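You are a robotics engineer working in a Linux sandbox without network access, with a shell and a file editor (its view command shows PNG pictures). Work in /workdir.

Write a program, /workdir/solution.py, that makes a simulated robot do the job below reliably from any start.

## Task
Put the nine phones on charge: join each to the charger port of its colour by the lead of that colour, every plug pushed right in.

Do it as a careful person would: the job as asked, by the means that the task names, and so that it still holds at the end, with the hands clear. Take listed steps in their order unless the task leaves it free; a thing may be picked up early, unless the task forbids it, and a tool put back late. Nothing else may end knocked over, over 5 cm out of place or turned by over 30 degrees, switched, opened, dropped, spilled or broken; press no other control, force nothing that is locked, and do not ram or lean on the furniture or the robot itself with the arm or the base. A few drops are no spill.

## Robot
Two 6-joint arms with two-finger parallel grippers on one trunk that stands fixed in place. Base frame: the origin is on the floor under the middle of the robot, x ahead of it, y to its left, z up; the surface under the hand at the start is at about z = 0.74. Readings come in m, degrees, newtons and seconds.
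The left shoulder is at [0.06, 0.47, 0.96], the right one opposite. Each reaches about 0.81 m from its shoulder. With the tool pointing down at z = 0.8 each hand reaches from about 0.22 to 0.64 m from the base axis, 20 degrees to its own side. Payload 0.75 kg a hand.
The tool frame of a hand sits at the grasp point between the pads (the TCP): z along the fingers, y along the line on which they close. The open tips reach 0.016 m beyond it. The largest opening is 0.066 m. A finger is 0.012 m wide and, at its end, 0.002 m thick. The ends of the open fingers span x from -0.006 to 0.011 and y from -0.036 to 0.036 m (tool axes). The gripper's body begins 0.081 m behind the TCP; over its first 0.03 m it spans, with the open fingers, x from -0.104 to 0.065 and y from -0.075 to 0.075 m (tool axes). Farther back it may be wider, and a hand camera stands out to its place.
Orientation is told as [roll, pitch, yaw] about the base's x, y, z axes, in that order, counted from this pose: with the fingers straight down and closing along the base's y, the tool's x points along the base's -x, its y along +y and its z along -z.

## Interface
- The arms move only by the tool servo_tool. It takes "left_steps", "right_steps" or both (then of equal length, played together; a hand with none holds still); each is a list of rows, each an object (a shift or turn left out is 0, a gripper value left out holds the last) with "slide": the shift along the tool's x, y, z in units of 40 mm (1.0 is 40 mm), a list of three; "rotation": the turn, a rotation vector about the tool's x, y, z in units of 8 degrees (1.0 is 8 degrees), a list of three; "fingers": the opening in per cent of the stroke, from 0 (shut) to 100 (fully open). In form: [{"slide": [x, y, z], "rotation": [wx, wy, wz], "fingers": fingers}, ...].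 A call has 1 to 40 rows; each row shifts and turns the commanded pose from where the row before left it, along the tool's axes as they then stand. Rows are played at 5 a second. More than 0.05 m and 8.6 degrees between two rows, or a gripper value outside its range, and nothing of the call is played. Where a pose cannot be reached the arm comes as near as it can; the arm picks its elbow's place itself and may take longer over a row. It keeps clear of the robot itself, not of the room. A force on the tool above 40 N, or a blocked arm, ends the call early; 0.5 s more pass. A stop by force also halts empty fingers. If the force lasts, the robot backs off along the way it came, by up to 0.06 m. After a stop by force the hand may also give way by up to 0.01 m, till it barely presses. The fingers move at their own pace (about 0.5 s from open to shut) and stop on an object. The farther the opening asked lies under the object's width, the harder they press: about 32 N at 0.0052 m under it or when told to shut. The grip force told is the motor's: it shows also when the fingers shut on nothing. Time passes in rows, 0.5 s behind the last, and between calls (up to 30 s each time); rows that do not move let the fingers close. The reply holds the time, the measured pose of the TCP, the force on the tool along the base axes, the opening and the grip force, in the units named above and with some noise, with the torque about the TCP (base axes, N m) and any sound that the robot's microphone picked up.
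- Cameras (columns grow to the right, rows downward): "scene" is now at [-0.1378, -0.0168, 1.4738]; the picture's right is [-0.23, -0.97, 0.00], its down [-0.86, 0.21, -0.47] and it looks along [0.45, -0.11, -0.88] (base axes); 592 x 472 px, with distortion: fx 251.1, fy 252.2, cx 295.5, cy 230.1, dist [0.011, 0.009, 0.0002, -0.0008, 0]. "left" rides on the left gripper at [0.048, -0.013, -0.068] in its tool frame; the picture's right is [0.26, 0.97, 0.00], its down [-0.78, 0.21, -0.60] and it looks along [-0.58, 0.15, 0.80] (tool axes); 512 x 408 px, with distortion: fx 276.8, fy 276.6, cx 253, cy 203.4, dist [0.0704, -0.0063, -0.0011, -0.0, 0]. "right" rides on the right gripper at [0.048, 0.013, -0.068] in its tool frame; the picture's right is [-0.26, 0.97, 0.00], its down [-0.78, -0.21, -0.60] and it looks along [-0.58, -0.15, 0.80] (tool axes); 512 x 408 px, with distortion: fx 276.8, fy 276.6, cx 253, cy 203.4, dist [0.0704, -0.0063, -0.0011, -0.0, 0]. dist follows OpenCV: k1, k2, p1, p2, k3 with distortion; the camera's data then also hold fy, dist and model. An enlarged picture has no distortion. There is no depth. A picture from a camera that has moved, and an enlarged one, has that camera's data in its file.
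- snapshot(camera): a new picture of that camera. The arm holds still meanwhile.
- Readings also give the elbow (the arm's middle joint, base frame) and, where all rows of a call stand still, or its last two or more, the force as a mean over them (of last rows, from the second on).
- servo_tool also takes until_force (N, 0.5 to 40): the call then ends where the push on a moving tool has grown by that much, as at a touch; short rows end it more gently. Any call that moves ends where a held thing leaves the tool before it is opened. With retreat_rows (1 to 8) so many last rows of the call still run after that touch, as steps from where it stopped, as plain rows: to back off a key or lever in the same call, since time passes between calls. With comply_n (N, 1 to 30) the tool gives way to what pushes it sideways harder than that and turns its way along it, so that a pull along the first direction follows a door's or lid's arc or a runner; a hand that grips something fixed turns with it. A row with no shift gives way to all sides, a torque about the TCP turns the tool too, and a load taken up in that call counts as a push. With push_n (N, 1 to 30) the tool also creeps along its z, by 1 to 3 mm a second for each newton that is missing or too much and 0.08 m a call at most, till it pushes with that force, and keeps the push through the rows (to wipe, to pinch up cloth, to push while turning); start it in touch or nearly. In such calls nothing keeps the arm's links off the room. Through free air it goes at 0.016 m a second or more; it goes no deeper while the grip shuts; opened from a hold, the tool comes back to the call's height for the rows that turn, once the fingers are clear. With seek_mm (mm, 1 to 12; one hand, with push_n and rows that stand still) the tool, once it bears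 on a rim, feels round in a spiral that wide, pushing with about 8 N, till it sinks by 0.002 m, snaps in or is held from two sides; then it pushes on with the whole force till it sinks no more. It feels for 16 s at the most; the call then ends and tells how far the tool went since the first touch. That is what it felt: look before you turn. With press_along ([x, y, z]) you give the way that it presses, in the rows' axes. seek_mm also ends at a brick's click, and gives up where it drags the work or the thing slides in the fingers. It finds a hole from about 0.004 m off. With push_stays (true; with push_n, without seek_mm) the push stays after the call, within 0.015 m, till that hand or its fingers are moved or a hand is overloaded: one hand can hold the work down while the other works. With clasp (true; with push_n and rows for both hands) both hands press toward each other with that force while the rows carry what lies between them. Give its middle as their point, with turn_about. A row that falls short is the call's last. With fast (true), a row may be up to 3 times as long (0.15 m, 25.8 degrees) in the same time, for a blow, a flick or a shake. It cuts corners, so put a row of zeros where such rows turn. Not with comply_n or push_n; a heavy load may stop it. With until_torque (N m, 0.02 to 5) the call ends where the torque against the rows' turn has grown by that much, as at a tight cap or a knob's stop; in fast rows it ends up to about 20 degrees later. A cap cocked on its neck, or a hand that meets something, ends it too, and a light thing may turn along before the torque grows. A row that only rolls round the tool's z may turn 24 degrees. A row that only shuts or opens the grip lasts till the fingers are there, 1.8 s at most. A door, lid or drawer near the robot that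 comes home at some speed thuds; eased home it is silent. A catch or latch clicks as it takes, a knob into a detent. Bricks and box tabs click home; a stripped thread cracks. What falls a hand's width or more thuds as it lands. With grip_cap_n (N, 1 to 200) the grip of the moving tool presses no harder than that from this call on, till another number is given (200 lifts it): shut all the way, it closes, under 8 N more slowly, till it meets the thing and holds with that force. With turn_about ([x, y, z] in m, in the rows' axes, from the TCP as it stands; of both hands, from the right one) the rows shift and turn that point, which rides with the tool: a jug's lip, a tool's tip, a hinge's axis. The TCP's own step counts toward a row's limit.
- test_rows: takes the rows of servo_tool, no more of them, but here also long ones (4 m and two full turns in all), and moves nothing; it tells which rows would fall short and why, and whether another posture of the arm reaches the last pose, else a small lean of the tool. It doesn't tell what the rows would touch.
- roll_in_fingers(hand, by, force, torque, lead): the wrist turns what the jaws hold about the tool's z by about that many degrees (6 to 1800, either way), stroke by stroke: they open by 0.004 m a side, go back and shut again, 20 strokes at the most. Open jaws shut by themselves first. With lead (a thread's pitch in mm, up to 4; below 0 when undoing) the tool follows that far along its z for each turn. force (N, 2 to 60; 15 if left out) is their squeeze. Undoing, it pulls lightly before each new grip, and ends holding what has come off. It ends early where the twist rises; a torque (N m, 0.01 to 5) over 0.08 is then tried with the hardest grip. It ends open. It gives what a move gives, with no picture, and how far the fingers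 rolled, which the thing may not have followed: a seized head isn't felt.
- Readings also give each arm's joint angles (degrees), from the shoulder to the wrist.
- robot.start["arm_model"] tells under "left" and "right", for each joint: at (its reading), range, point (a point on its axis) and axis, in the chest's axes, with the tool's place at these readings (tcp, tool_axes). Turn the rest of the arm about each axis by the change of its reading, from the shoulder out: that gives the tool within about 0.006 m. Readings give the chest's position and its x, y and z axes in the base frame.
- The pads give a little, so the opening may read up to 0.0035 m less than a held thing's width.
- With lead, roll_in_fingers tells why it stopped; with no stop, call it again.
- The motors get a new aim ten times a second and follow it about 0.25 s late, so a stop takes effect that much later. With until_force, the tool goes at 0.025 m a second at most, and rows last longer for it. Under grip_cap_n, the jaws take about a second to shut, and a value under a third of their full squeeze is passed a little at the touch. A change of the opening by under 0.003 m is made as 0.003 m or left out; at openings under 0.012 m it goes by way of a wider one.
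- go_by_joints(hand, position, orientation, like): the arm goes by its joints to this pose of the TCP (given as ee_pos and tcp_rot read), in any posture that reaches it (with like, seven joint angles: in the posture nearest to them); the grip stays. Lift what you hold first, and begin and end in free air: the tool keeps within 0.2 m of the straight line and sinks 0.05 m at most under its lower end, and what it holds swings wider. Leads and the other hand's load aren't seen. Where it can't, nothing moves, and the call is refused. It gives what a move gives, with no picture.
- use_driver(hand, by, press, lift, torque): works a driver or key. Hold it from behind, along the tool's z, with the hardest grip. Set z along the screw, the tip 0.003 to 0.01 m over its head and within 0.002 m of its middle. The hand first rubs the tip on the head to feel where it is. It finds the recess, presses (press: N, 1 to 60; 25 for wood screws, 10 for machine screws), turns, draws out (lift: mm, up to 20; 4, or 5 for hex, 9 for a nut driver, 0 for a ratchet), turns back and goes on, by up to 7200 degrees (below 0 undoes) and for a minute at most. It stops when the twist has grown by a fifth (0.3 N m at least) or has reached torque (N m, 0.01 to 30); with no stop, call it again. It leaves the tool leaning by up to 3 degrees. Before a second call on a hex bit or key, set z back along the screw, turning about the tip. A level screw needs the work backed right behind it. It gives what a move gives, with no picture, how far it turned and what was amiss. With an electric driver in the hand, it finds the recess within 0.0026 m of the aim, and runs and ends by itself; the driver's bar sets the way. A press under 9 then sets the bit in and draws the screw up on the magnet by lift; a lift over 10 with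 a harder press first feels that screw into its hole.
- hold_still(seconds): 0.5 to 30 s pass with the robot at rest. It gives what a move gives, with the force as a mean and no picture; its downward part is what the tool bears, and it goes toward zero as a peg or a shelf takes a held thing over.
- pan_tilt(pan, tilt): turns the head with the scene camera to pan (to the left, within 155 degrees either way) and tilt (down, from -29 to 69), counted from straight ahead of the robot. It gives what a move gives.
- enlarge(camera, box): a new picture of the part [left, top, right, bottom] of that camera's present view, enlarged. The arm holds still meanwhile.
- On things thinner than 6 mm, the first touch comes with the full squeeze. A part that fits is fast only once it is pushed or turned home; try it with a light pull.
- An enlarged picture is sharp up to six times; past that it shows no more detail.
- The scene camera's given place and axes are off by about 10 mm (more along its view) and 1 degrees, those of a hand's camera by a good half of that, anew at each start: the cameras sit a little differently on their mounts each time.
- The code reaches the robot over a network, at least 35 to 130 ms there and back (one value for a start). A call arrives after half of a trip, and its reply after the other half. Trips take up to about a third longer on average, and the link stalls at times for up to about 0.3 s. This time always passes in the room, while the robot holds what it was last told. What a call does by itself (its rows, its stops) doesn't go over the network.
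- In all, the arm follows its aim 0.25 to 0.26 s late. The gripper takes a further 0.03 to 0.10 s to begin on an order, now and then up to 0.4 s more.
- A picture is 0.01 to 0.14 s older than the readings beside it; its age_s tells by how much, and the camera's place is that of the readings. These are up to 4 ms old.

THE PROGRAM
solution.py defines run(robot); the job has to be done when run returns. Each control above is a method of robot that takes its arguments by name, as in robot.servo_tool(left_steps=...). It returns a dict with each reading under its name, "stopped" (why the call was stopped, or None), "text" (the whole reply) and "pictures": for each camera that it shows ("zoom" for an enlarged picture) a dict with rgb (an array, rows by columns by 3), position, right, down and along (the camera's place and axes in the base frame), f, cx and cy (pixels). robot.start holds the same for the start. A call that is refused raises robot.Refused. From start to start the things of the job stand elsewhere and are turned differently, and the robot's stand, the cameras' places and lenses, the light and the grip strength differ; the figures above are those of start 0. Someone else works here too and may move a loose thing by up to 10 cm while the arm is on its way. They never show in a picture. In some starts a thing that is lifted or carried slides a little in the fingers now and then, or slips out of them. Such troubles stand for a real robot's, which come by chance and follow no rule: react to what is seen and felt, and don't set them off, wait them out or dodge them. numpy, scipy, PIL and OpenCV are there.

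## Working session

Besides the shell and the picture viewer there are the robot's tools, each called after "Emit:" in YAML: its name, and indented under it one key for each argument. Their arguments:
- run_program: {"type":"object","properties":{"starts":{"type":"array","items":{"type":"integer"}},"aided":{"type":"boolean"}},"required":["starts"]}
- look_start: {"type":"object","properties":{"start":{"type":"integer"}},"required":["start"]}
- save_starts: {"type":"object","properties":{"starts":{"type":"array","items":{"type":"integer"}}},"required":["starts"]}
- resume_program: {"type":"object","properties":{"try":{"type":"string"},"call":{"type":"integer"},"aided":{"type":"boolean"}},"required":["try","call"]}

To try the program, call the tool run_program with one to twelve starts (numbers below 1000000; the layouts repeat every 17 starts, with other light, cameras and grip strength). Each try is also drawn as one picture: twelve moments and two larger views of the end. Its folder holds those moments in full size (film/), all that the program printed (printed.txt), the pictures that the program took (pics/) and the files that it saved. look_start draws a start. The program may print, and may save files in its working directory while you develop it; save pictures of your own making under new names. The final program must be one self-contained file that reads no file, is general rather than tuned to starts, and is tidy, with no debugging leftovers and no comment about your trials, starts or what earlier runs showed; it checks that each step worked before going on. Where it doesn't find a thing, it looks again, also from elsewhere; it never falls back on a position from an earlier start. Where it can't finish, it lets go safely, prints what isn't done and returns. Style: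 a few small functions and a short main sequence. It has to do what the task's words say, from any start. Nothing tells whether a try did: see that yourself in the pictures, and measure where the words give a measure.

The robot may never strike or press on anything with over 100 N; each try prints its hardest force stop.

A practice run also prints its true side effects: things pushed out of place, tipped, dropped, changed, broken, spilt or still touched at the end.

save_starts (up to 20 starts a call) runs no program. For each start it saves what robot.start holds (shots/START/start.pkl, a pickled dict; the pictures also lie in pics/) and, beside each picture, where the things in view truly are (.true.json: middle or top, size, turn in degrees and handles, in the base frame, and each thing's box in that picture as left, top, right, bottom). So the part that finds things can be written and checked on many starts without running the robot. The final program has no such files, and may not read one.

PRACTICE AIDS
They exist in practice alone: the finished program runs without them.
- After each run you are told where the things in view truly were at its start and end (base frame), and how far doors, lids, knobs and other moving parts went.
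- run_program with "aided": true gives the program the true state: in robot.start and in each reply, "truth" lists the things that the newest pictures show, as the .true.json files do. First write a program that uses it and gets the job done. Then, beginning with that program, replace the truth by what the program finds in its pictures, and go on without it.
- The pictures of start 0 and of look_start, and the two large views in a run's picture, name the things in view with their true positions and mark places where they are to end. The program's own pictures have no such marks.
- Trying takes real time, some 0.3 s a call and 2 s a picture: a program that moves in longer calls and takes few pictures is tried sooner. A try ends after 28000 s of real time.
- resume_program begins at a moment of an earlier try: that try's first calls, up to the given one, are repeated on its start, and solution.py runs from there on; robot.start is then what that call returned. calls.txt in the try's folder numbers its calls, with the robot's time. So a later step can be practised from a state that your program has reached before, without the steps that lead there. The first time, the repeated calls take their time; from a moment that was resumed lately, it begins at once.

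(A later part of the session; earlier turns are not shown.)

```bash
cd /workdir; cat src/f_work.py
```

```text
# ---------------------------------------------------------------- handling plugs

CARRY, TRANSIT = TABLE + 0.3, TABLE + 0.18   # heights of the tool with a hanging lead, and without
LEANS = (-20, -10, 0, 10, 20, 25, 30, 35, 40, 45, 50)
FORCES = (5, 9, 13, 17, 21, 25, 29)
# Where to aim the nose, in mm to the left of and above the port's middle: a row of touches for each look at the port.
AIMS = [[(0, 0), (0, 0), (0, 0), (0, -1)], [(0, 0), (1.3, 0), (-1.3, 0), (0, 1.2)], [(0, 0), (0, -1.8), (1.3, 1), (-1.3, 1)]]
Seat = namedtuple("Seat", "hand lean pose")   # which hand pushed a plug in, with which lean, and where the plug then was


def grip_pose(kind, lean):
    """The tool in the frame of a plug that lies flat: fingertips all but on the table, just behind the nose."""
    tool = hand_pose((0, 0, 0), lean)
    tips = apply(tool, FINGER[1:3])
    return shifted(tool, (-4.5 * MM - tips[:, 0].max(), 0, 0.3 * MM - kind.height / 2 - tips[:, 2].min()))


def common(a, b):
    """The choices that two tables of costs share, with their costs added."""
    return {choice: a[choice] + b[choice] for choice in a if choice in b}


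def cheapest(costs):
    if not costs:
        raise Trouble("no grip fits")
    return min(costs, key=costs.get)


class Hand(SeeingArm):
    """Takes up plugs, lays them down and pushes them in. Places are given in the station's frame."""

    def __init__(self, robot, side):
        super().__init__(robot, side)
        self.held = self.kind = self.lean = None   # the plug in the tool's frame, its kind, and the grip on it
        self.home = None                           # where it may be laid down
        self.obstacles = STATION
        self.rest = hand_pose((0.36, 0.46 * self.sign, 1.06), 15)

    def table_grips(self, kind, place):
        """How awkward each possible grip is on a plug that lies here."""
        costs = {}
        for lean in LEANS:
            tool = place @ grip_pose(kind, lean)
            room = min(clearance(apply(tool, GRIPPER), self.obstacles), clearance(apply(self.station @ tool, GRIPPER), FOOT))
            if room > 2 * MM:
                costs[self, lean] = abs(lean - 28) / 20 + max(0, 1 - room / 0.012) + self.strain(self.station @ tool)
        return {grip: cost for grip, cost in costs.items() if cost < np.inf}

    def port_grips(self, colour, kind):
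        port = self.station @ port_place(colour, kind)
        costs = {(self, lean): abs(lean - 30) / 10 + self.strain(*[port @ frame(x * X) @ grip_pose(kind, lean) for x in (0.004, -0.035)])
                 for lean in LEANS if lean >= 10}
        return {grip: cost for grip, cost in costs.items() if cost < np.inf}

    def travel(self, goal, opening=STROKE):
        """With empty fingers: over everything on the table to the goal."""
        here, over = self.pose, []
        if norm((goal - here)[:2, 3]) > 0.09:
            over = [self.at_height(pose, TRANSIT) for pose in (here, goal) if pose[2, 3] < TRANSIT - 0.02]
        self.move(*over, goal, step=0.048, opening=opening)

    def park(self):
        if norm((self.rest - self.pose)[:3, 3]) > 0.04:
            self.travel(self.rest, None)

    def hover(self, kind, plug, lean):
        """Go to where the camera has a good view of a plug."""
        self.travel(self.eased(shifted(level(plug) @ frame(-0.03 * X) @ grip_pose(kind, lean), 0.07 * Z)))

    def blobs(self, colour, middle, reach):
        """What looks like a plug of that colour on the table around this point."""
        view = TopView([self.look(box_around(middle, [reach, reach, 0]))], middle[:2] - reach, middle[:2] + reach, middle[2])
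        return find_plugs(view, colour, ~view.shadow(station_bodies(self.station)))

    def measure(self, colour, kind, plug, spread):
        """Fit a plug that lies at about this pose, or somewhat nearer or farther; returns the pose and its share."""
        picture, best = self.look(apply(plug, kind.box * 1.2)), (plug, 0)
        for far in (0, -0.05, 0.05):
            begin = shifted(plug, far * (plug[:3, 3] - picture.eye))
            best = max(best, fit_plug(picture, colour, kind, begin, begin, spread), key=lambda fit: fit[1])
            if best[1] > 0.8:
                break
        say('   fit', round(best[1], 2), difference(plug, best[0]) * U) #DBG
        return best

    def spot(self, colour, kind, guess):
        """The pose of a plug that lies near the guess."""
        for reach in (0.07, 0.14):
            blobs = self.blobs(colour, apply(guess, kind.middle), reach)
            for blob in sorted(blobs, key=lambda blob: blob[LARGE][0] + blob[SMALL][0] - 3 * blob[kind][0]):
                score, pose = blob[kind]
                if score > 0.45:
                    plug, share = self.measure(colour, kind, pose, spread_of(10, (5, 5, 10)))
                    say('   spot', round(score, 2), (plug - guess)[:3, 3] * 1e3) #DBG
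                    if share > 0.55:
                        return plug
        raise Trouble("%s is not where it was" % plug_name(colour, kind))

    def pick(self, colour, kind, place, lean, wanted):
        """Take up a plug that lies near this place, with this lean or else with another of the wanted grips."""
        plug = self.station @ place
        for _ in range(2):
            guess = level(plug)
            self.hover(kind, guess, lean)
            plug = self.spot(colour, kind, guess)
            grips = common(self.table_grips(kind, inv(self.station) @ plug), wanted)
            _, lean = cheapest({grip: cost + 2 * (grip[1] != lean) for grip, cost in grips.items()})
            if norm((plug - guess)[:3, 3]) < 0.04:
                break
        say('  pick', self.side, lean, (inv(self.station) @ plug)[:3, 3] * 1e3, np.degrees(turn_of(inv(self.station) @ plug))) #DBG
        self.home = lying(kind, *(inv(self.station) @ plug)[:2, 3])
        self.grasp(colour, kind, plug, lean)

    def grasp(self, colour, kind, plug, lean):
        grip = grip_pose(kind, lean)
        self.move(self.eased(shifted(plug @ grip, 0.04 * Z)), shifted(plug @ grip, 0.012 * Z), step=0.02, opening=kind.width + 0.012)
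        plug, share = self.measure(colour, kind, plug, spread_of(3, 2))
        if share < 0.4:
            raise Trouble("%s has moved" % plug_name(colour, kind))
        self.nudge(shifted(plug @ grip, 5 * MM * Z))
        for _ in range(3):
            if norm((plug @ grip - self.pose)[:3, 3]) > 1.5 * MM:
                self.nudge(plug @ grip, free=False)
        say('   at grip', difference(plug @ grip, self.pose) * U, self.reply[self.side + '_contact_force']) #DBG
        if norm((plug @ grip - self.pose)[:3, 3]) > 4.5 * MM:
            raise Trouble("something is in the way beside %s" % plug_name(colour, kind))
        if (self.pose - plug @ grip)[2, 3] > 1.5 * MM:
            self.relax()
        self.kind, self.lean = kind, lean
        self.held = inv(grip) @ frame(difference(inv(grip), inv(self.pose) @ plug)[:3] * [1, 0, 1])
        self.fingers(0)
        self.check_grip(colour)

    def holds(self):
        return self.kind is not None and abs(self.width + 1.2 * MM - self.kind.width) < 1.5 * MM

    def check_grip(self, colour):
        if not self.holds():
            say('   width', self.width) #DBG
            raise Trouble("%s is not in the fingers" % plug_name(colour, self.kind))

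    def carry(self, place, margin=0.03):
        """Lift the whole lead, take it round the front of the station and let it fold behind its plug, just over the place.

        The hanging plug first comes to rest, and is set down a margin to its own side, so that the lead does not cross."""
        goal = self.station @ place @ inv(self.held)
        top = shifted(goal, (0.04, -margin if self.kind is LARGE else margin, 0.19))
        path = [self.pose, top]
        if abs((top - self.pose)[1, 3]) > 0.15:
            lane = self.station[0, 3]
            path[1:1] = [shifted(end, (lane - end[0, 3]) * X) for end in path if end[0, 3] > lane + 0.05]
        self.move(self.at_height(self.pose, TABLE + 0.12), *[self.at_height(pose, CARRY) for pose in path])
        self.home = place
        self.read(self.robot.hold_still(seconds=1.5))
        self.move(*[self.eased(between(top, goal, share)) for share in (0, 0.35, 0.7)], step=0.025)

    def set_down(self, place):
        goal = self.station @ place @ inv(self.held)
        self.move(shifted(goal, 8 * MM * Z), step=0.02)
        self.nudge(shifted(goal, MM * Z), free=False)
        self.let_go()

    def let_go(self):
        self.fingers(min(self.width + 0.011, STROKE))
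        self.held = self.kind = None
        self.move(self.eased(shifted(self.pose, (-0.005, 0, 0.04))), step=0.02)

    def withdraw(self):
        """Lay down what is still held, and clear the table."""
        if self.holds():
            goal = self.station @ self.home @ inv(self.held)
            try:
                self.move(self.eased(shifted(self.pose, 0.002 * Z - 0.015 * (self.pose @ self.held)[:3, 0])), step=0.01)
                if norm((goal - self.pose)[:2, 3]) > 0.18:
                    self.carry(self.home)
                else:
                    self.move(self.at_height(goal, max(self.pose[2, 3], goal[2, 3] + 0.015)), step=0.02)
                self.set_down(self.home)
            except Trouble:
                self.let_go()
        elif self.kind is not None:
            self.let_go()
        self.park()

    def nose_at(self, port):
        """Where the tip of the held plug is, in the port's frame."""
        return apply(inv(port) @ self.pose @ self.held, self.kind.nose * X)

    def pose_for(self, port, tip):
        """The tool's pose that puts the tip of the held plug here, in mm in the port's frame."""
        return port @ frame(np.array(tip) * MM - self.kind.nose * X) @ inv(self.held)

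    def aside(self, colour):
        """From how many mm to the right the held plug can come to its port, pushing the cables of joined leads aside."""
        port = self.station @ port_place(colour, self.kind)
        return next((y for y in (40, 22, 10) if self.strain(*[self.pose_for(port, (x, -y, 0)) for x in (-3, -30)]) < np.inf), 0)

    def measure_grip(self, colour):
        """Measure how the plug sits in the fingers."""
        self.check_grip(colour)
        picture = self.look(apply(self.pose @ self.held, self.kind.box))
        expected = self.pose @ self.held
        best = expected, 0
        for x, z, pitch in ((0, 0, 0), (0, -3, 0), (0, 3, 0), (0, 0, 15), (0, 0, -15), (-4, 0, 0), (4, 0, 0), (0, -3, -25), (0, -3, 25)):
            begin = expected @ frame(self.kind.middle + (x * MM, 0, z * MM), rad(pitch) * Y) @ frame(-self.kind.middle)
            fit = fit_plug(picture, colour, self.kind, begin, begin, spread_of((4, 0.5, 4), (1, 10, 1)), held=True)
            best = max(best, fit, key=lambda fit: fit[1])
            if best[1] > 0.8:
                break
        say('   held', round(best[1], 2), difference(expected, best[0]) * U, self.width) #DBG
        toe, heel = apply(inv(best[0]) @ self.pose, FINGER[1:3])
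        if best[1] < 0.45 or toe[0] > -MM or heel[2] > MM:
            raise Trouble("%s sits badly in the fingers" % plug_name(colour, self.kind))
        self.held = inv(self.pose) @ best[0]

    def sight_port(self, colour, port, reach):
        """The port, moved within its plane to where the camera sees it past the held plug, or None."""
        kind, plug = self.kind, self.pose @ self.held
        picture = self.look(apply(port, box_around(0, [0, 0.01 + reach, 0.006 + reach])))
        covers = picture.fingers + [apply(plug, kind.body), apply(plug, kind.metal)]
        hole = find_port(picture, colour, kind, port, reach, covers)
        if hole is None:
            say('   port not found', round(float(find_port.score), 2)) #DBG
            return None
        seen, share = fit_port(picture, kind, hole, hole, spread_of((2, 2, 2), (1, 0.4, 0.4)), covers)
        say('   port', round(float(find_port.score), 2), round(share, 2), difference(port, seen) * U, 'nose', self.nose_at(seen) * 1e3) #DBG
        middle, eye = apply(inv(port), [seen[:3, 3], picture.eye])
        return port @ frame(middle - (middle - eye) * middle[0] / (middle - eye)[0]) if share > 0.55 else None

    def line_up(self, colour):
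        """Measure the held plug beside its port, then the port from the front; returns the port's pose."""
        port = self.station @ port_place(colour, self.kind)
        self.move(self.pose_for(port, (-30, -self.aside(colour), 2)), step=0.025)
        self.measure_grip(colour)
        for inward, below in ((5, 3), (8, 8), (2, 10)):
            self.move(self.pose_for(port, (-22, -self.sign * inward, -below)), step=0.02)
            seen = self.sight_port(colour, port, 0.01)
            if seen is not None:
                self.nudge(self.pose_for(seen, (-12, -self.sign * 2, -1)))
                nearer = self.sight_port(colour, seen, 0.002)
                return seen if nearer is None else nearer
        raise Trouble("the port for %s is not in view" % plug_name(colour, self.kind))

    def sweep_in(self, colour, port):
        """Bring the nose to its port along the face, so that no cable stays between the two."""
        aside = min(self.aside(colour), 20)
        for tip in ((-9, -aside, 0), (-3, -aside, 0), (-3, -2, 0)):
            self.nudge(self.pose_for(port, tip), free=False)

    def touch(self, port, aim):
        """Feed the plug's tip to the port's mouth."""
        for gap in (3, 0.5, -1.5, -1.5, -1.5):
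            self.nudge(self.pose_for(port, (-gap, *aim)), free=gap == 0.5)
            say('     gap', gap, self.nose_at(port) * 1e3) #DBG
            if gap < 0 and norm(self.nose_at(port)[1:] / MM - aim) < 0.7:
                return

    def press(self, port, aim):
        """Push harder step by step, as long as the plug goes in; tells whether it snapped home."""
        snaps, tips = self.snaps, [self.nose_at(port) / MM]
        for force in FORCES:
            self.push(self.pose_for(port, (min(tips[-1][0] + 2, 11), *aim)), port[:3, 0], force)
            tips.append(self.nose_at(port) / MM)
            say('   press', force, tips[-1], self.reply[self.side + '_contact_force'], self.snaps - snaps) #DBG
            stuck = force > 10 and tips[-1][0] - tips[1][0] < 0.8
            if self.snaps > snaps or stuck or norm(tips[-1][1:] - aim) > 3.5:
                break
        self.relax()
        return self.snaps > snaps

    def insert(self, colour):
        """Push the held plug right into its port, and let go; returns its seat."""
        for aims in AIMS:
            port = self.line_up(colour)
            self.station[:3, 3] += (port - self.station @ port_place(colour, self.kind))[:3, 3] * 0.7
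            self.sweep_in(colour, port)
            for aim in aims:
                self.touch(port, aim)
                if self.press(port, aim):
                    say('   IN', self.nose_at(port) * 1e3) #DBG
                    seat = Seat(self, self.lean, self.pose @ self.held)
                    self.let_go()
                    return seat
                say('MISSED', aim) #DBG
                self.nudge(self.pose_for(port, (-5, *aim)), free=False)
                self.check_grip(colour)
            self.move(self.pose_for(port, (-18, 0, 0)), step=0.01)
        raise Trouble("%s does not go in" % plug_name(colour, self.kind))

    def pull_out(self, seat):
        """Draw the held plug straight out of its port."""
        for force in FORCES:
            self.push(shifted(self.pose, -2 * MM * seat[:3, 0]), -seat[:3, 0], force)
            say('   pull', force, self.nose_at(seat) * 1e3, self.pops) #DBG
            if self.nose_at(seat)[0] < -2 * MM:
                break
        self.relax()
        if self.nose_at(seat)[0] > 0:
            self.let_go()
            raise Trouble("a plug does not come out")
        self.move(self.pose_for(seat, (-20, 0, 0)), step=0.01)

    def find_seated(self, colour, kind, seat):
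        """The pose of a plug that was pushed in here, or None if the port shows empty."""
        plug, share = self.measure(colour, kind, seat, spread_of((5, 1.5, 1), 3))
        if share > 0.55:
            return plug
        picture = self.look(apply(seat, box_around(0, 0.016)))
        return seat if find_port(picture, colour, kind, seat, 0.003, picture.fingers, 0.7) is None else None
```

```bash
cd /workdir; cat src/g_scene.py src/h_job.py
```

```text
# ---------------------------------------------------------------- the view from the head

TILES = (0.41, 0, -0.41)   # the middles of the pictures that cover the table


class Scene:
    """The table as the head's camera shows it, in the station's frame."""

    def __init__(self, robot):
        self.robot = robot

    def find_station(self):
        for pan, tilt in ((0, 50), (0, 58), (12, 50), (-12, 50)):
            self.robot.pan_tilt(pan=pan, tilt=tilt)
            shot = self.robot.snapshot(camera="scene")["pictures"]["scene"]
            self.camera, self.pose = Camera(self.robot, "scene", shot), camera_pose(shot)
            self.station = frame((0.48, 0, TABLE + PORT_HEIGHT))
            self.camera.balance(self.tile(0), grid(np.arange(0.3, 0.42, 0.005), np.arange(-0.2, 0.2, 0.005), TABLE))
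            share, self.station = find_station([self.tile(y) for y in TILES], (0.3, -0.5), (0.7, 0.5))
            if share > 0.4:
                return
        raise Trouble("the charger is not in view")

    def tile(self, y):
        return self.camera.enlarge(self.pose, apply(self.station, box_around([0.02, y, -PORT_HEIGHT], [0.3, 0.21, 0])))

    def survey(self, seated, middles=TILES):
        pictures = [self.tile(y) for y in middles]
        for picture in pictures:
            picture.place(inv(self.station) @ picture.pose)
        self.view = TopView(pictures, (-0.28, -0.62), (0.32, 0.62), 0.004 - PORT_HEIGHT)
        self.open = ~self.view.shadow(station_bodies(np.eye(4)) + [apply(port_place(*plug), plug[1].body) for plug in seated])
        self.leads = np.full(self.open.shape, -1)
        for colour in range(9):
            mask = (self.view.labels == colour) & self.open & (self.view.points[..., 0] > -0.22)
            mask = cv2.morphologyEx(mask.astype(np.uint8), cv2.MORPH_OPEN, np.ones((2, 2), np.uint8))
            _, parts, stats, _ = cv2.connectedComponentsWithStats(mask)
            self.leads[(parts > 0) & (stats[parts, 4] > 80)] = colour
        note('survey', rgb=cv2.imencode('.jpg', np.clip(self.view.rgb[::-1, ::-1, ::-1] * 110, 0, 255).astype('u1'))[1]) #DBG

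    def plugs(self, colour, kinds):
        """Where the loose plugs of that colour lie, as {kind: pose}."""
        return best_plugs(find_plugs(self.view, colour, self.open), kinds)

    def shows_right_of(self, colour, y):
        """Whether a plug of that colour lies on the table to the right of this line."""
        return any(score > 0.35 and pose[1, 3] < y for score, pose in (blob[SMALL] for blob in find_plugs(self.view, colour, self.open)))

    def patch(self, low, high):
        """The colours of the leads' pixels in a rectangle."""
        (top, left), (bottom, right) = self.view.index([[*low, 0], [*high, 0]]).clip(0).astype(int)
        patch = self.leads[top:bottom, left:right]
        return patch[patch >= 0]

    def lying_in(self, low, high):
        """The colours of the leads that reach into a rectangle."""
        return [colour for colour, count in enumerate(np.bincount(self.patch(low, high), minlength=9)) if count > 60]

    def crowding(self, colour, x, y):
        """How much the other leads are in the way of this one, if its large plug is laid here."""
        within, beside = ((self.patch((x - 0.15 - gap, y - 0.085 - gap), (x + 0.012 + gap, y + 0.018 + gap)) != colour).sum()
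                          for gap in (0, 0.02))
        return min(within / 40, 6) + min(beside / 200, 2)

    def hemmed(self, colour, kind, plug):
        """How much other leads lie where the fingers would come down beside this plug."""
        sides = grid(np.arange(-0.018, 0, MM), np.outer((1, -1), kind.width / 2 + np.arange(7) * MM).ravel(), 0)
        index = self.view.index(apply(plug, sides)).round().astype(int).clip(0, np.array(self.leads.shape) - 1)
        found = self.leads[index[..., 0], index[..., 1]]
        return min(((found >= 0) & (found != colour)).sum() / 8, 5)


# ---------------------------------------------------------------- the job

# The work goes from left to right, each lead's large plug first: its small one then lies flat, on the free side.
FRONT = 0.27   # half the width of the strip before the charger, which the joined leads need
# Where a lead's large plug may be laid down: before the charger, or on either side of the station.
SPOTS = [(x * MM, y * MM) for x in range(-90, 241, 30) for y in range(-495, 541, 15) if x < -40 or not -285 < y < 330]


def before_port(colour, kind, aside=0.03):
    """Where a plug waits on the table for its port."""
    return lying(kind, -0.04, port_place(colour, kind)[1, 3] - aside - SPAN * (kind is SMALL))


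class Job:
    def __init__(self, robot):
        self.left, self.right = self.hands = [Hand(robot, side) for side in ("left", "right")]
        self.seats, self.known, self.snags, self.pops, self.patience = {}, {}, Counter(), 0, 40
        self.scene = Scene(robot)

    def find_station(self):
        for hand in self.hands:
            hand.park()
            hand.anchor(hand.goal)
        self.scene.find_station()

    def calibrate(self, hand):
        self.clear_hands()
        hand.find_fingers(self.scene.station)
        hand.calibrate(self.scene.station)

    def clear_hands(self, working=None):
        for hand in self.hands:
            if hand is not working:
                hand.park()

    def survey(self):
        self.clear_hands()
        self.scene.survey(self.seats)

    def loose(self, colour):
        return [kind for kind in (LARGE, SMALL) if (colour, kind) not in self.seats]

    def note_seat(self, colour, kind, seat):
        """Note that a plug is in, or with None that it is not."""
        self.seats = {plug: seat for plug, seat in {**self.seats, (colour, kind): seat}.items() if seat}
        boxes = [port_place(*plug)[:3, 3] + np.array([[-32, -8, -21], [0, 8, 4]]) * MM for plug in self.seats]
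        self.left.obstacles = self.right.obstacles = np.array([*STATION, *boxes])

    def search(self, colour):
        """Look for a lead's plugs with the hands' cameras, over the whole table."""
        for hand in self.hands:
            self.clear_hands(hand)
            for x, y in ((-0.08, 0.08), (-0.08, 0.3), (0.12, 0.34), (0.28, 0.34)):
                middle = apply(hand.station, (x, y * hand.sign, 0.004 - PORT_HEIGHT))
                pose = hand.eased(hand_pose(middle + (-0.08, 0, 0.2), 10))
                if hand.strain(pose) < np.inf:
                    hand.travel(pose)
                    plugs = best_plugs(hand.blobs(colour, middle, 0.15), self.loose(colour))
                    if plugs:
                        return {kind: inv(hand.station) @ pose for kind, pose in plugs.items()}
        raise Trouble("the %s lead is not in view" % NAMES[colour])

    def locate(self, colour):
        """Where the loose plugs of a lead lie."""
        self.survey()
        plugs = self.scene.plugs(colour, self.loose(colour)) or self.search(colour)
        say('locate', NAMES[colour], {k.name: (p[:2, 3] * 1e3, round(np.degrees(heading_of(p)))) for k, p in plugs.items()}) #DBG
        return plugs

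    def table_grips(self, kind, place):
        return {**self.left.table_grips(kind, place), **self.right.table_grips(kind, place)}

    def port_grips(self, colour, kind):
        return {**self.left.port_grips(colour, kind), **self.right.port_grips(colour, kind)}

    def spot_grips(self, x, y):
        key = round(x / MM), round(y / MM)
            self.known[key] = {grip: cost for grip, cost in self.table_grips(LARGE, lying(LARGE, x, y)).items()
                               if grip[0].strain(grip[0].station @ lying(LARGE, x, y) @ grip_pose(LARGE, grip[1])) < 1}

    def handles(self, colour, kind, place):
        """What each grip on a plug costs; it counts against the grip if cables lie close or it has failed before."""
        extra = self.scene.hemmed(colour, kind, place) + 2 * self.snags[colour, kind]
        return {grip: cost + extra + self.snags[colour, kind, grip] for grip, cost in self.table_grips(kind, place).items()}

    def pick(self, colour, kind, place, wanted):
        hand, lean = grip = cheapest(common(self.handles(colour, kind, place), wanted))
        self.clear_hands(hand)
        self.snags.update([(colour, kind), (colour, kind, grip)])
        hand.pick(colour, kind, place, lean, wanted)
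        self.snags[colour, kind] = 0
        self.snags[colour, kind, grip] -= 1
        return hand

    def takers(self, colour):
        """The hands that can bring a lead to its port; the right one can always pass it on."""
        return {hand for (hand, _), cost in self.port_grips(colour, LARGE).items() if cost < 2} | {self.right}

    def way_on(self, x, y, wanted, takers, parking):
        """What it costs to go on from a lead whose large plug lies here."""
        grips = self.spot_grips(x, y)
        if not any(hand in takers for hand, _ in grips):
            return 30
        return min(common(grips, wanted).values(), default=4 if parking else 12) + 12 * (parking and abs(y - 0.01) < FRONT + 0.02)

    def plan_relay(self, colour, plugs, parking):
        """The plug by which to take a lead, and where to lay it."""
        handles = {kind: self.handles(colour, kind, place) for kind, place in plugs.items()}
        wanted = self.port_grips(colour, LARGE)
        takers = self.takers(colour) if parking else {hand for hand, _ in wanted}
        taken = min([port_place(*plug)[1, 3] - 0.07 for plug in self.seats], default=1)
        best = np.inf, None
        for least, x, y in sorted((self.scene.crowding(colour, x, y) + abs(x + 0.06) * 2 + abs(y) * 2, x, y) for x, y in SPOTS):
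            if least > best[0]:
                break
            for kind, grips in handles.items() if not taken < y < FRONT + 0.03 else ():
                ways = common(grips, self.spot_grips(x, y - SPAN * (kind is SMALL)))
                if ways:
                    cost = least + min(ways.values()) + 3 * (kind is SMALL) + self.way_on(x, y, wanted, takers, parking)
                    best = min(best, (cost, kind, x, y - SPAN * (kind is SMALL)), key=lambda option: option[0])
        if best[1] is None:
            raise Trouble("no hand can take the %s lead" % NAMES[colour])
        say('relay', NAMES[colour], parking, round(best[0], 1), best[1].name, np.round(best[2:], 3)) #DBG
        return best[1:]

    def relay(self, colour, plugs, parking):
        """Lay a lead somewhere better."""
        kind, x, y = self.plan_relay(colour, plugs, parking)
        hand = self.pick(colour, kind, plugs[kind], self.spot_grips(x, y))
        hand.carry(lying(kind, x, y))
        hand.check_grip(colour)
        hand.set_down(lying(kind, x, y))

    def in_reach(self, colour, plugs):
        takers = self.takers(colour)
        return any(hand in takers for kind, plug in plugs.items() for hand, _ in self.table_grips(kind, plug))

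    def park_lead(self, colour):
        """Lay a lead out of the way, where it needs no handing over from left to right any more."""
        for _ in range(4):
            plugs = self.locate(colour)
            if self.in_reach(colour, plugs) and colour not in self.scene.lying_in((-0.26, 0.025 - FRONT), (0, FRONT - 0.05)):
                return
            self.relay(colour, plugs, True)

    def clear(self, low, high, but=None):
        """Park the loose leads that reach into this strip before the charger."""
        self.survey()
        for colour in self.scene.lying_in((-0.2, low), (0, high)):
            if colour != but and len(self.loose(colour)) == 2:
                self.park_lead(colour)

    def sort_leads(self):
        """While the middle is free, pass to the right hand the leads whose ports only it can reach."""
        middle = -self.right.station[1, 3]
        self.survey()
        for colour in range(9):
            if not self.in_reach(colour, self.scene.plugs(colour, self.loose(colour))):
                self.clear(middle - 0.11, middle + 0.05, colour)
                self.park_lead(colour)

    def lay_before_port(self, hand, colour):
        """Let the held lead down before its ports, till its small plug is seen to lie on the free side."""
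        place = before_port(colour, LARGE, hand.aside(colour) * MM)
        for margin in (0.03, 0.05, 0.08):
            hand.carry(place, margin)
            hand.check_grip(colour)
            self.scene.survey(self.seats, [place[1, 3]])
            if self.scene.shows_right_of(colour, place[1, 3] - 0.04):
                break
            say('CROSSED') #DBG
        return hand

    def fetch_lead(self, colour):
        """Take a loose lead by its large plug and bring it before its ports."""
        y, wanted = port_place(colour, LARGE)[1, 3], self.port_grips(colour, LARGE)
        self.clear(y - 0.145, y + 0.02, colour)
        for bearable in (6, 7, 10, 20):
            plugs = self.locate(colour)
            if LARGE in plugs and min(common(self.handles(colour, LARGE, plugs[LARGE]), wanted).values(), default=np.inf) < bearable:
                return self.lay_before_port(self.pick(colour, LARGE, plugs[LARGE], wanted), colour)
            self.relay(colour, plugs, False)
        raise Trouble("the %s lead cannot be brought to its port" % NAMES[colour])

    def fetch_end(self, colour, kind):
        """Take the loose plug of a lead whose other end is in, and raise it to its port's height."""
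        home, wanted = before_port(colour, kind), self.port_grips(colour, kind)
        place = self.locate(colour)[kind]
        if not common(self.table_grips(kind, place), wanted):
            hand = self.pick(colour, kind, place, self.table_grips(kind, home))
            hand.move(hand.eased(shifted(hand.pose, 0.03 * Z)), shifted(hand.station @ home @ inv(hand.held), 0.03 * Z), step=0.02)
            hand.set_down(home)
            place = home
        hand = self.pick(colour, kind, place, wanted)
        hand.home = home
        hand.move(hand.eased(shifted(hand.pose, (-0.005, 0, port_place(colour, kind)[2, 3] + PORT_HEIGHT))), step=0.02)
        return hand

    def unplug(self, colour, kind, plug):
        """Take a plug out of its port again."""
        hand, lean, seat = self.seats[colour, kind]
        self.clear_hands(hand)
        hand.hover(kind, plug, lean)
        hand.home = before_port(colour, kind)
        hand.grasp(colour, kind, plug, lean)
        hand.pull_out(seat)
        self.note_seat(colour, kind, None)
        return hand

    def verify(self, colour, kind):
        """Look whether a plug is in its seat; one that is half out is pushed in anew."""
        hand, _, seat = self.seats[colour, kind]
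        plug = hand.find_seated(colour, kind, seat)
        if plug is None:
            say('GONE', plug_name(colour, kind)) #DBG
            self.note_seat(colour, kind, None)
        elif difference(seat, plug)[0] < -3.5 * MM:
            say('AJAR', plug_name(colour, kind)) #DBG
            self.note_seat(colour, kind, self.unplug(colour, kind, plug).insert(colour))

    def verify_all(self):
        """If a plug was heard to come out, look at all that were in."""
        pops = self.left.pops + self.right.pops
        for (colour, kind), (hand, lean, seat) in self.seats.items() if pops > self.pops else ():
            self.clear_hands(hand)
            hand.hover(kind, seat, lean)
            self.verify(colour, kind)
        self.pops = pops

    def push_in(self, hand, colour):
        kind = hand.kind
        self.note_seat(colour, kind, hand.insert(colour))
        self.verify(colour, kind)

    def join(self, colour):
        say('=== JOIN', NAMES[colour], self.left.reply['time'], self.right.reply['time']) #DBG
        self.snags[colour] += 1
        if self.loose(colour) == [SMALL] and self.snags[colour] % 3 == 0:   # its small plug lies badly: lay the lead anew
            self.push_in(self.lay_before_port(self.unplug(colour, LARGE, self.seats[colour, LARGE].pose), colour), colour)
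        for kind in self.loose(colour):
            self.push_in(self.fetch_lead(colour) if len(self.loose(colour)) == 2 else self.fetch_end(colour, kind), colour)

    def attempt(self, step, *arguments):
        """Do a step; after trouble, clear the hands away and begin it again. Tells whether it was done."""
        for _ in range(min(5, self.patience)):
            try:
                step(*arguments)
                return True
            except Trouble as trouble:
                say('TROUBLE', trouble) #DBG
                self.patience -= 1
                self.withdraw()
        return False

    def withdraw(self):
        for hand in self.hands * 2:
            with suppress(Trouble):
                hand.withdraw()


def run(robot):
    job = Job(robot)
    if job.attempt(job.find_station) and all(job.attempt(job.calibrate, hand) for hand in job.hands):
        job.attempt(job.sort_leads)
        for colour in list(range(9)) * 3:
            if job.loose(colour):
                job.attempt(job.join, colour)
                job.attempt(job.verify_all)
    job.withdraw()
    for colour in range(9):
        for kind in job.loose(colour):
            print("Not done: %s is not in its port." % plug_name(colour, kind))
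```

```bash
cd /workdir; cat dev/sum.sh; dev/sum.sh 028; cat dev/sv.py dev/show.py dev/off.py; cat build.sh
```

```text
#!/bin/bash
# sum.sh RUN : one line per lead with troubles
for d in /workdir/runs/$1_start*; do echo "== $(basename $d) $(grep -h ' real ' $d/log.txt)"; grep -E "JOIN|TROUBLE|pop|STOPPED|MISSED|GONE|CROSSED|AJAR| IN |SHORT|ABORT|Traceback|relay" $d/log.txt | sed -E 's/ IN .*/ IN/; s/^[0-9]+ +IN/+/; s/^[0-9]+ MISSED.*/m/; s/=== JOIN ([a-z]+) .*/\1:/; s/TROUBLE the/!/; s/ plug//; s/^[0-9]+ relay ([a-z]+) .*/(\1)/' | cut -c1-90 | tr '\n' ' ' | sed 's/  */ /g'; echo; done
== 028_start50 1095 real 2127 cpu 91
(orange) (orange) (teal) (teal) 149 red: m m + m m + 265 blue: + m m + 365 yellow: (yellow) m m 446 TEXT 533.9 heard: pop + 448 SHORT [ 7.24 0.27 -0.65 3.69 0.69 -0.21] 449 ! left arm fell short 450 yellow: + + 543 green: (white) + + 648 pink: + + 730 orange: + + 812 teal: + 871 ! teal small sits badly in the fingers 878 teal: + 914 white: + + 991 purple: (purple) + + 
== 028_start53 989 real 1899 cpu 82
(white) (teal) (teal) 119 red: + + 201 blue: (blue) + m + 312 yellow: + + 394 green: m + m m + 502 pink: + + 583 orange: + + 668 teal: m m m + + 775 white: + m m + 876 purple: 886 TROUBLE no grip fits 887 purple: (purple) + + 
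== 028_start54 1117 real 2194 cpu 94
(white) (teal) (teal) 95 TROUBLE no grip fits 99 red: (teal) + + 201 blue: (blue) 217 TROUBLE something is in the way beside the blue large 218 blue: (blue) + m + 327 yellow: 347 CROSSED 351 CROSSED 355 CROSSED m m + 402 TROUBLE no grip fits 402 yellow: 405 TROUBLE no grip fits 405 yellow: 416 TEXT 484.3 heard: pop + + 493 green: (green) m + m + 616 pink: (pink) + + 716 orange: m m + + 813 teal: + 875 ! teal small sits badly in the fingers 882 teal: + 917 white: + m m m + 1024 purple: + m + 
== 028_start63 1489 real 2986 cpu 106
43 red: (white) 52 TROUBLE no grip fits 53 red: (white) (white) + + 173 blue: (blue) + m m m + 299 yellow: 319 CROSSED m m m + + 409 green: (green) + + 510 pink: (pink) m m + m + 642 orange: 663 CROSSED 667 CROSSED m m m + m + 769 teal: 791 CROSSED 795 CROSSED 799 CROSSED m m m m m m m m m m m m 940 ! teal large does not go in 947 teal: + 1010 ! teal small sits badly in the fingers 1017 teal: 1030 TEXT 1171.6 heard: pop 1033 TEXT 1176.9 heard: pop, pop 1044 ! port for the teal large is not in view 1051 teal: 1081 ! port for the teal large is not in view 1088 teal: + + 1193 GONE the orange large 1201 white: + + 1279 purple: + + 1363 orange: 1384 ! orange lead is not in view 1385 orange: 1405 ! orange lead is not in view 1406 orange: 1426 ! orange lead is not in view 1427 orange: 1447 ! orange lead is not in view 1448 orange: 1468 ! orange lead is not in view 1469 orange: 1489 ! orange lead is not in view 1489 ABORTED 
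"""sv.py run idx... : centre scene tiles of surveys (nearest before given calls), cropped to the station front"""
import sys, pickle, cv2, numpy as np, glob
from tools import montage
ims=[]; opts=dict(a.split('=') for a in sys.argv[1:] if '=' in a)
for a in sys.argv[1:]:
    if '=' in a: continue
    if '_' in a:
        run=glob.glob('/workdir/runs/'+a+'*')[0]; log=pickle.load(open(run+'/log.pkl','rb'))['log']; S=[e for e in log if e['tag']=='survey']; continue
    e=min(S,key=lambda e:abs(e['call']-int(a))); im=cv2.imdecode(e['rgb'],1)
    if opts.get('full')!='1': im=im[130:540,330:910]
    im=np.clip(im*1.2,0,255).astype('u1'); cv2.putText(im,run[-7:]+' %d'%e['call'],(3,22),0,.7,(0,255,255),2); ims.append(im)
montage(ims,'/workdir/tmp/a.png',int(opts.get('cols',3)),float(opts.get('scale',1)))
"""show.py run calls... : montage of logged pictures with the last fits drawn"""
import sys, pickle, cv2, numpy as np, glob
from tools import montage
run=glob.glob('/workdir/runs/'+sys.argv[1]+'*')[0]
log=pickle.load(open(run+'/log.pkl','rb'))['log']
pics={e['call']:e for e in log if e['tag']=='pic'}
opts=dict(a.split('=') for a in sys.argv[2:] if '=' in a)
calls=[]
for a in sys.argv[2:]:
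    if '=' in a: continue
    if '-' in a: lo,hi=map(int,a.split('-')); calls+=[c for c in pics if lo<=c<=hi]
    else: calls.append(max(c for c in pics if c<=int(a)))
ims=[]
for c in calls:
    e=pics[c]; im=cv2.imdecode(e['pic']['rgb'],1); im=np.clip(im*float(opts.get('gain',1.2)),0,255).astype('u1')
    if opts.get('fits','1')=='1':
      for f in log:
        if f['tag']=='fit' and f['pic']==c:
            for u,v in zip(f['px'],f['found']):
                cv2.circle(im,tuple((u*16).astype(int)),20,(0,255,0) if np.linalg.norm(u-v)<1.5 else (255,0,255),-1,cv2.LINE_AA,4)
    if e['cam']!='scene': im=im[::-1,::-1].copy()
    cv2.putText(im,str(c),(3,22),0,.8,(0,255,255),2); ims.append(im)
montage(ims,'/workdir/tmp/a.png',int(opts.get('cols',4)),float(opts.get('scale',.75)))
import sys, pickle, glob, cv2, numpy as np
import lib; from lib import *
np.set_printoptions(precision=2, suppress=True, linewidth=200)
U = np.array([1e3, 1e3, 1e3, 57.3, 57.3, 57.3])
def load(run):
    d=pickle.load(open(glob.glob('/workdir/runs/'+run+'*')[0]+'/log.pkl','rb'))
    return d['log'], d['start']
def shot(log, call):
    e=[e for e in log if e['tag']=='pic' and e['call']==call][0]
    s=dict(e['pic']); s['rgb']=cv2.imdecode(s['rgb'],1)[:,:,::-1]; return s
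def pic(log, call):
    s=shot(log,call); n=[e for e in log if e['tag']=='cam' and e['call']==call]
    p=Picture(s, n[0]['pose'], n[0]['grey']) if n else Picture(s,camera_pose(s),np.median(s['rgb'].reshape(-1,3),0))
    if n: 
        p.tool=n[0].get('tool'); p.fingers=n[0].get('fingers')
    return p
def save(rgb,name='/workdir/tmp/a.png',scale=1):
    cv2.imwrite(name, cv2.resize(np.clip(rgb*110,0,255).astype('u1')[...,::-1],None,fx=scale,fy=scale,interpolation=cv2.INTER_NEAREST))
FITS=[]
def _note(tag,**k):
    if tag=='fit': FITS.append(k)
lib.note=_note
def draw(p,fits,scale=2,gain=150,covers=()):
    im=cv2.resize(np.clip(np.maximum(p.rgb[...,::-1],0)**.7*gain,0,255).astype('u1'),None,fx=scale,fy=scale,interpolation=cv2.INTER_CUBIC)
    T=lambda u: tuple((((u+.5)*scale-.5)*16).astype(int))
    for c in covers: cv2.polylines(im,[cv2.convexHull((p.project(c)*scale).astype('i4'))],True,(255,255,0),1)
    for f in fits:
        for u,v in zip(f['px'],f['found']):
            cv2.circle(im,T(u),18,(0,255,0),-1,cv2.LINE_AA,4); cv2.line(im,T(u),T(u+(v-u)*8),(255,0,255),1,cv2.LINE_AA,4)
    return im[::-1,::-1].copy()
#!/bin/bash
# ./build.sh final | dev | path/to/experiment.py
cd /workdir
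parts=$(ls src/[a-z]_*.py)
if [ "$1" = final ]; then cat $parts | grep -v '#DBG' > solution.py
elif [ "$1" = dev ]; then (cat $parts src/dbg.py; echo 'run = _wrap(run)') > solution.py
else (cat $parts src/dbg.py $1; echo 'run = _wrap(run)') > solution.py; fi
(cat $parts; echo 'def say(*a): pass'; echo 'U = np.array([1e3, 1e3, 1e3, 57.3, 57.3, 57.3])'; echo 'def note(*a, **k): pass') > dev/lib.py
python -m py_compile solution.py
```

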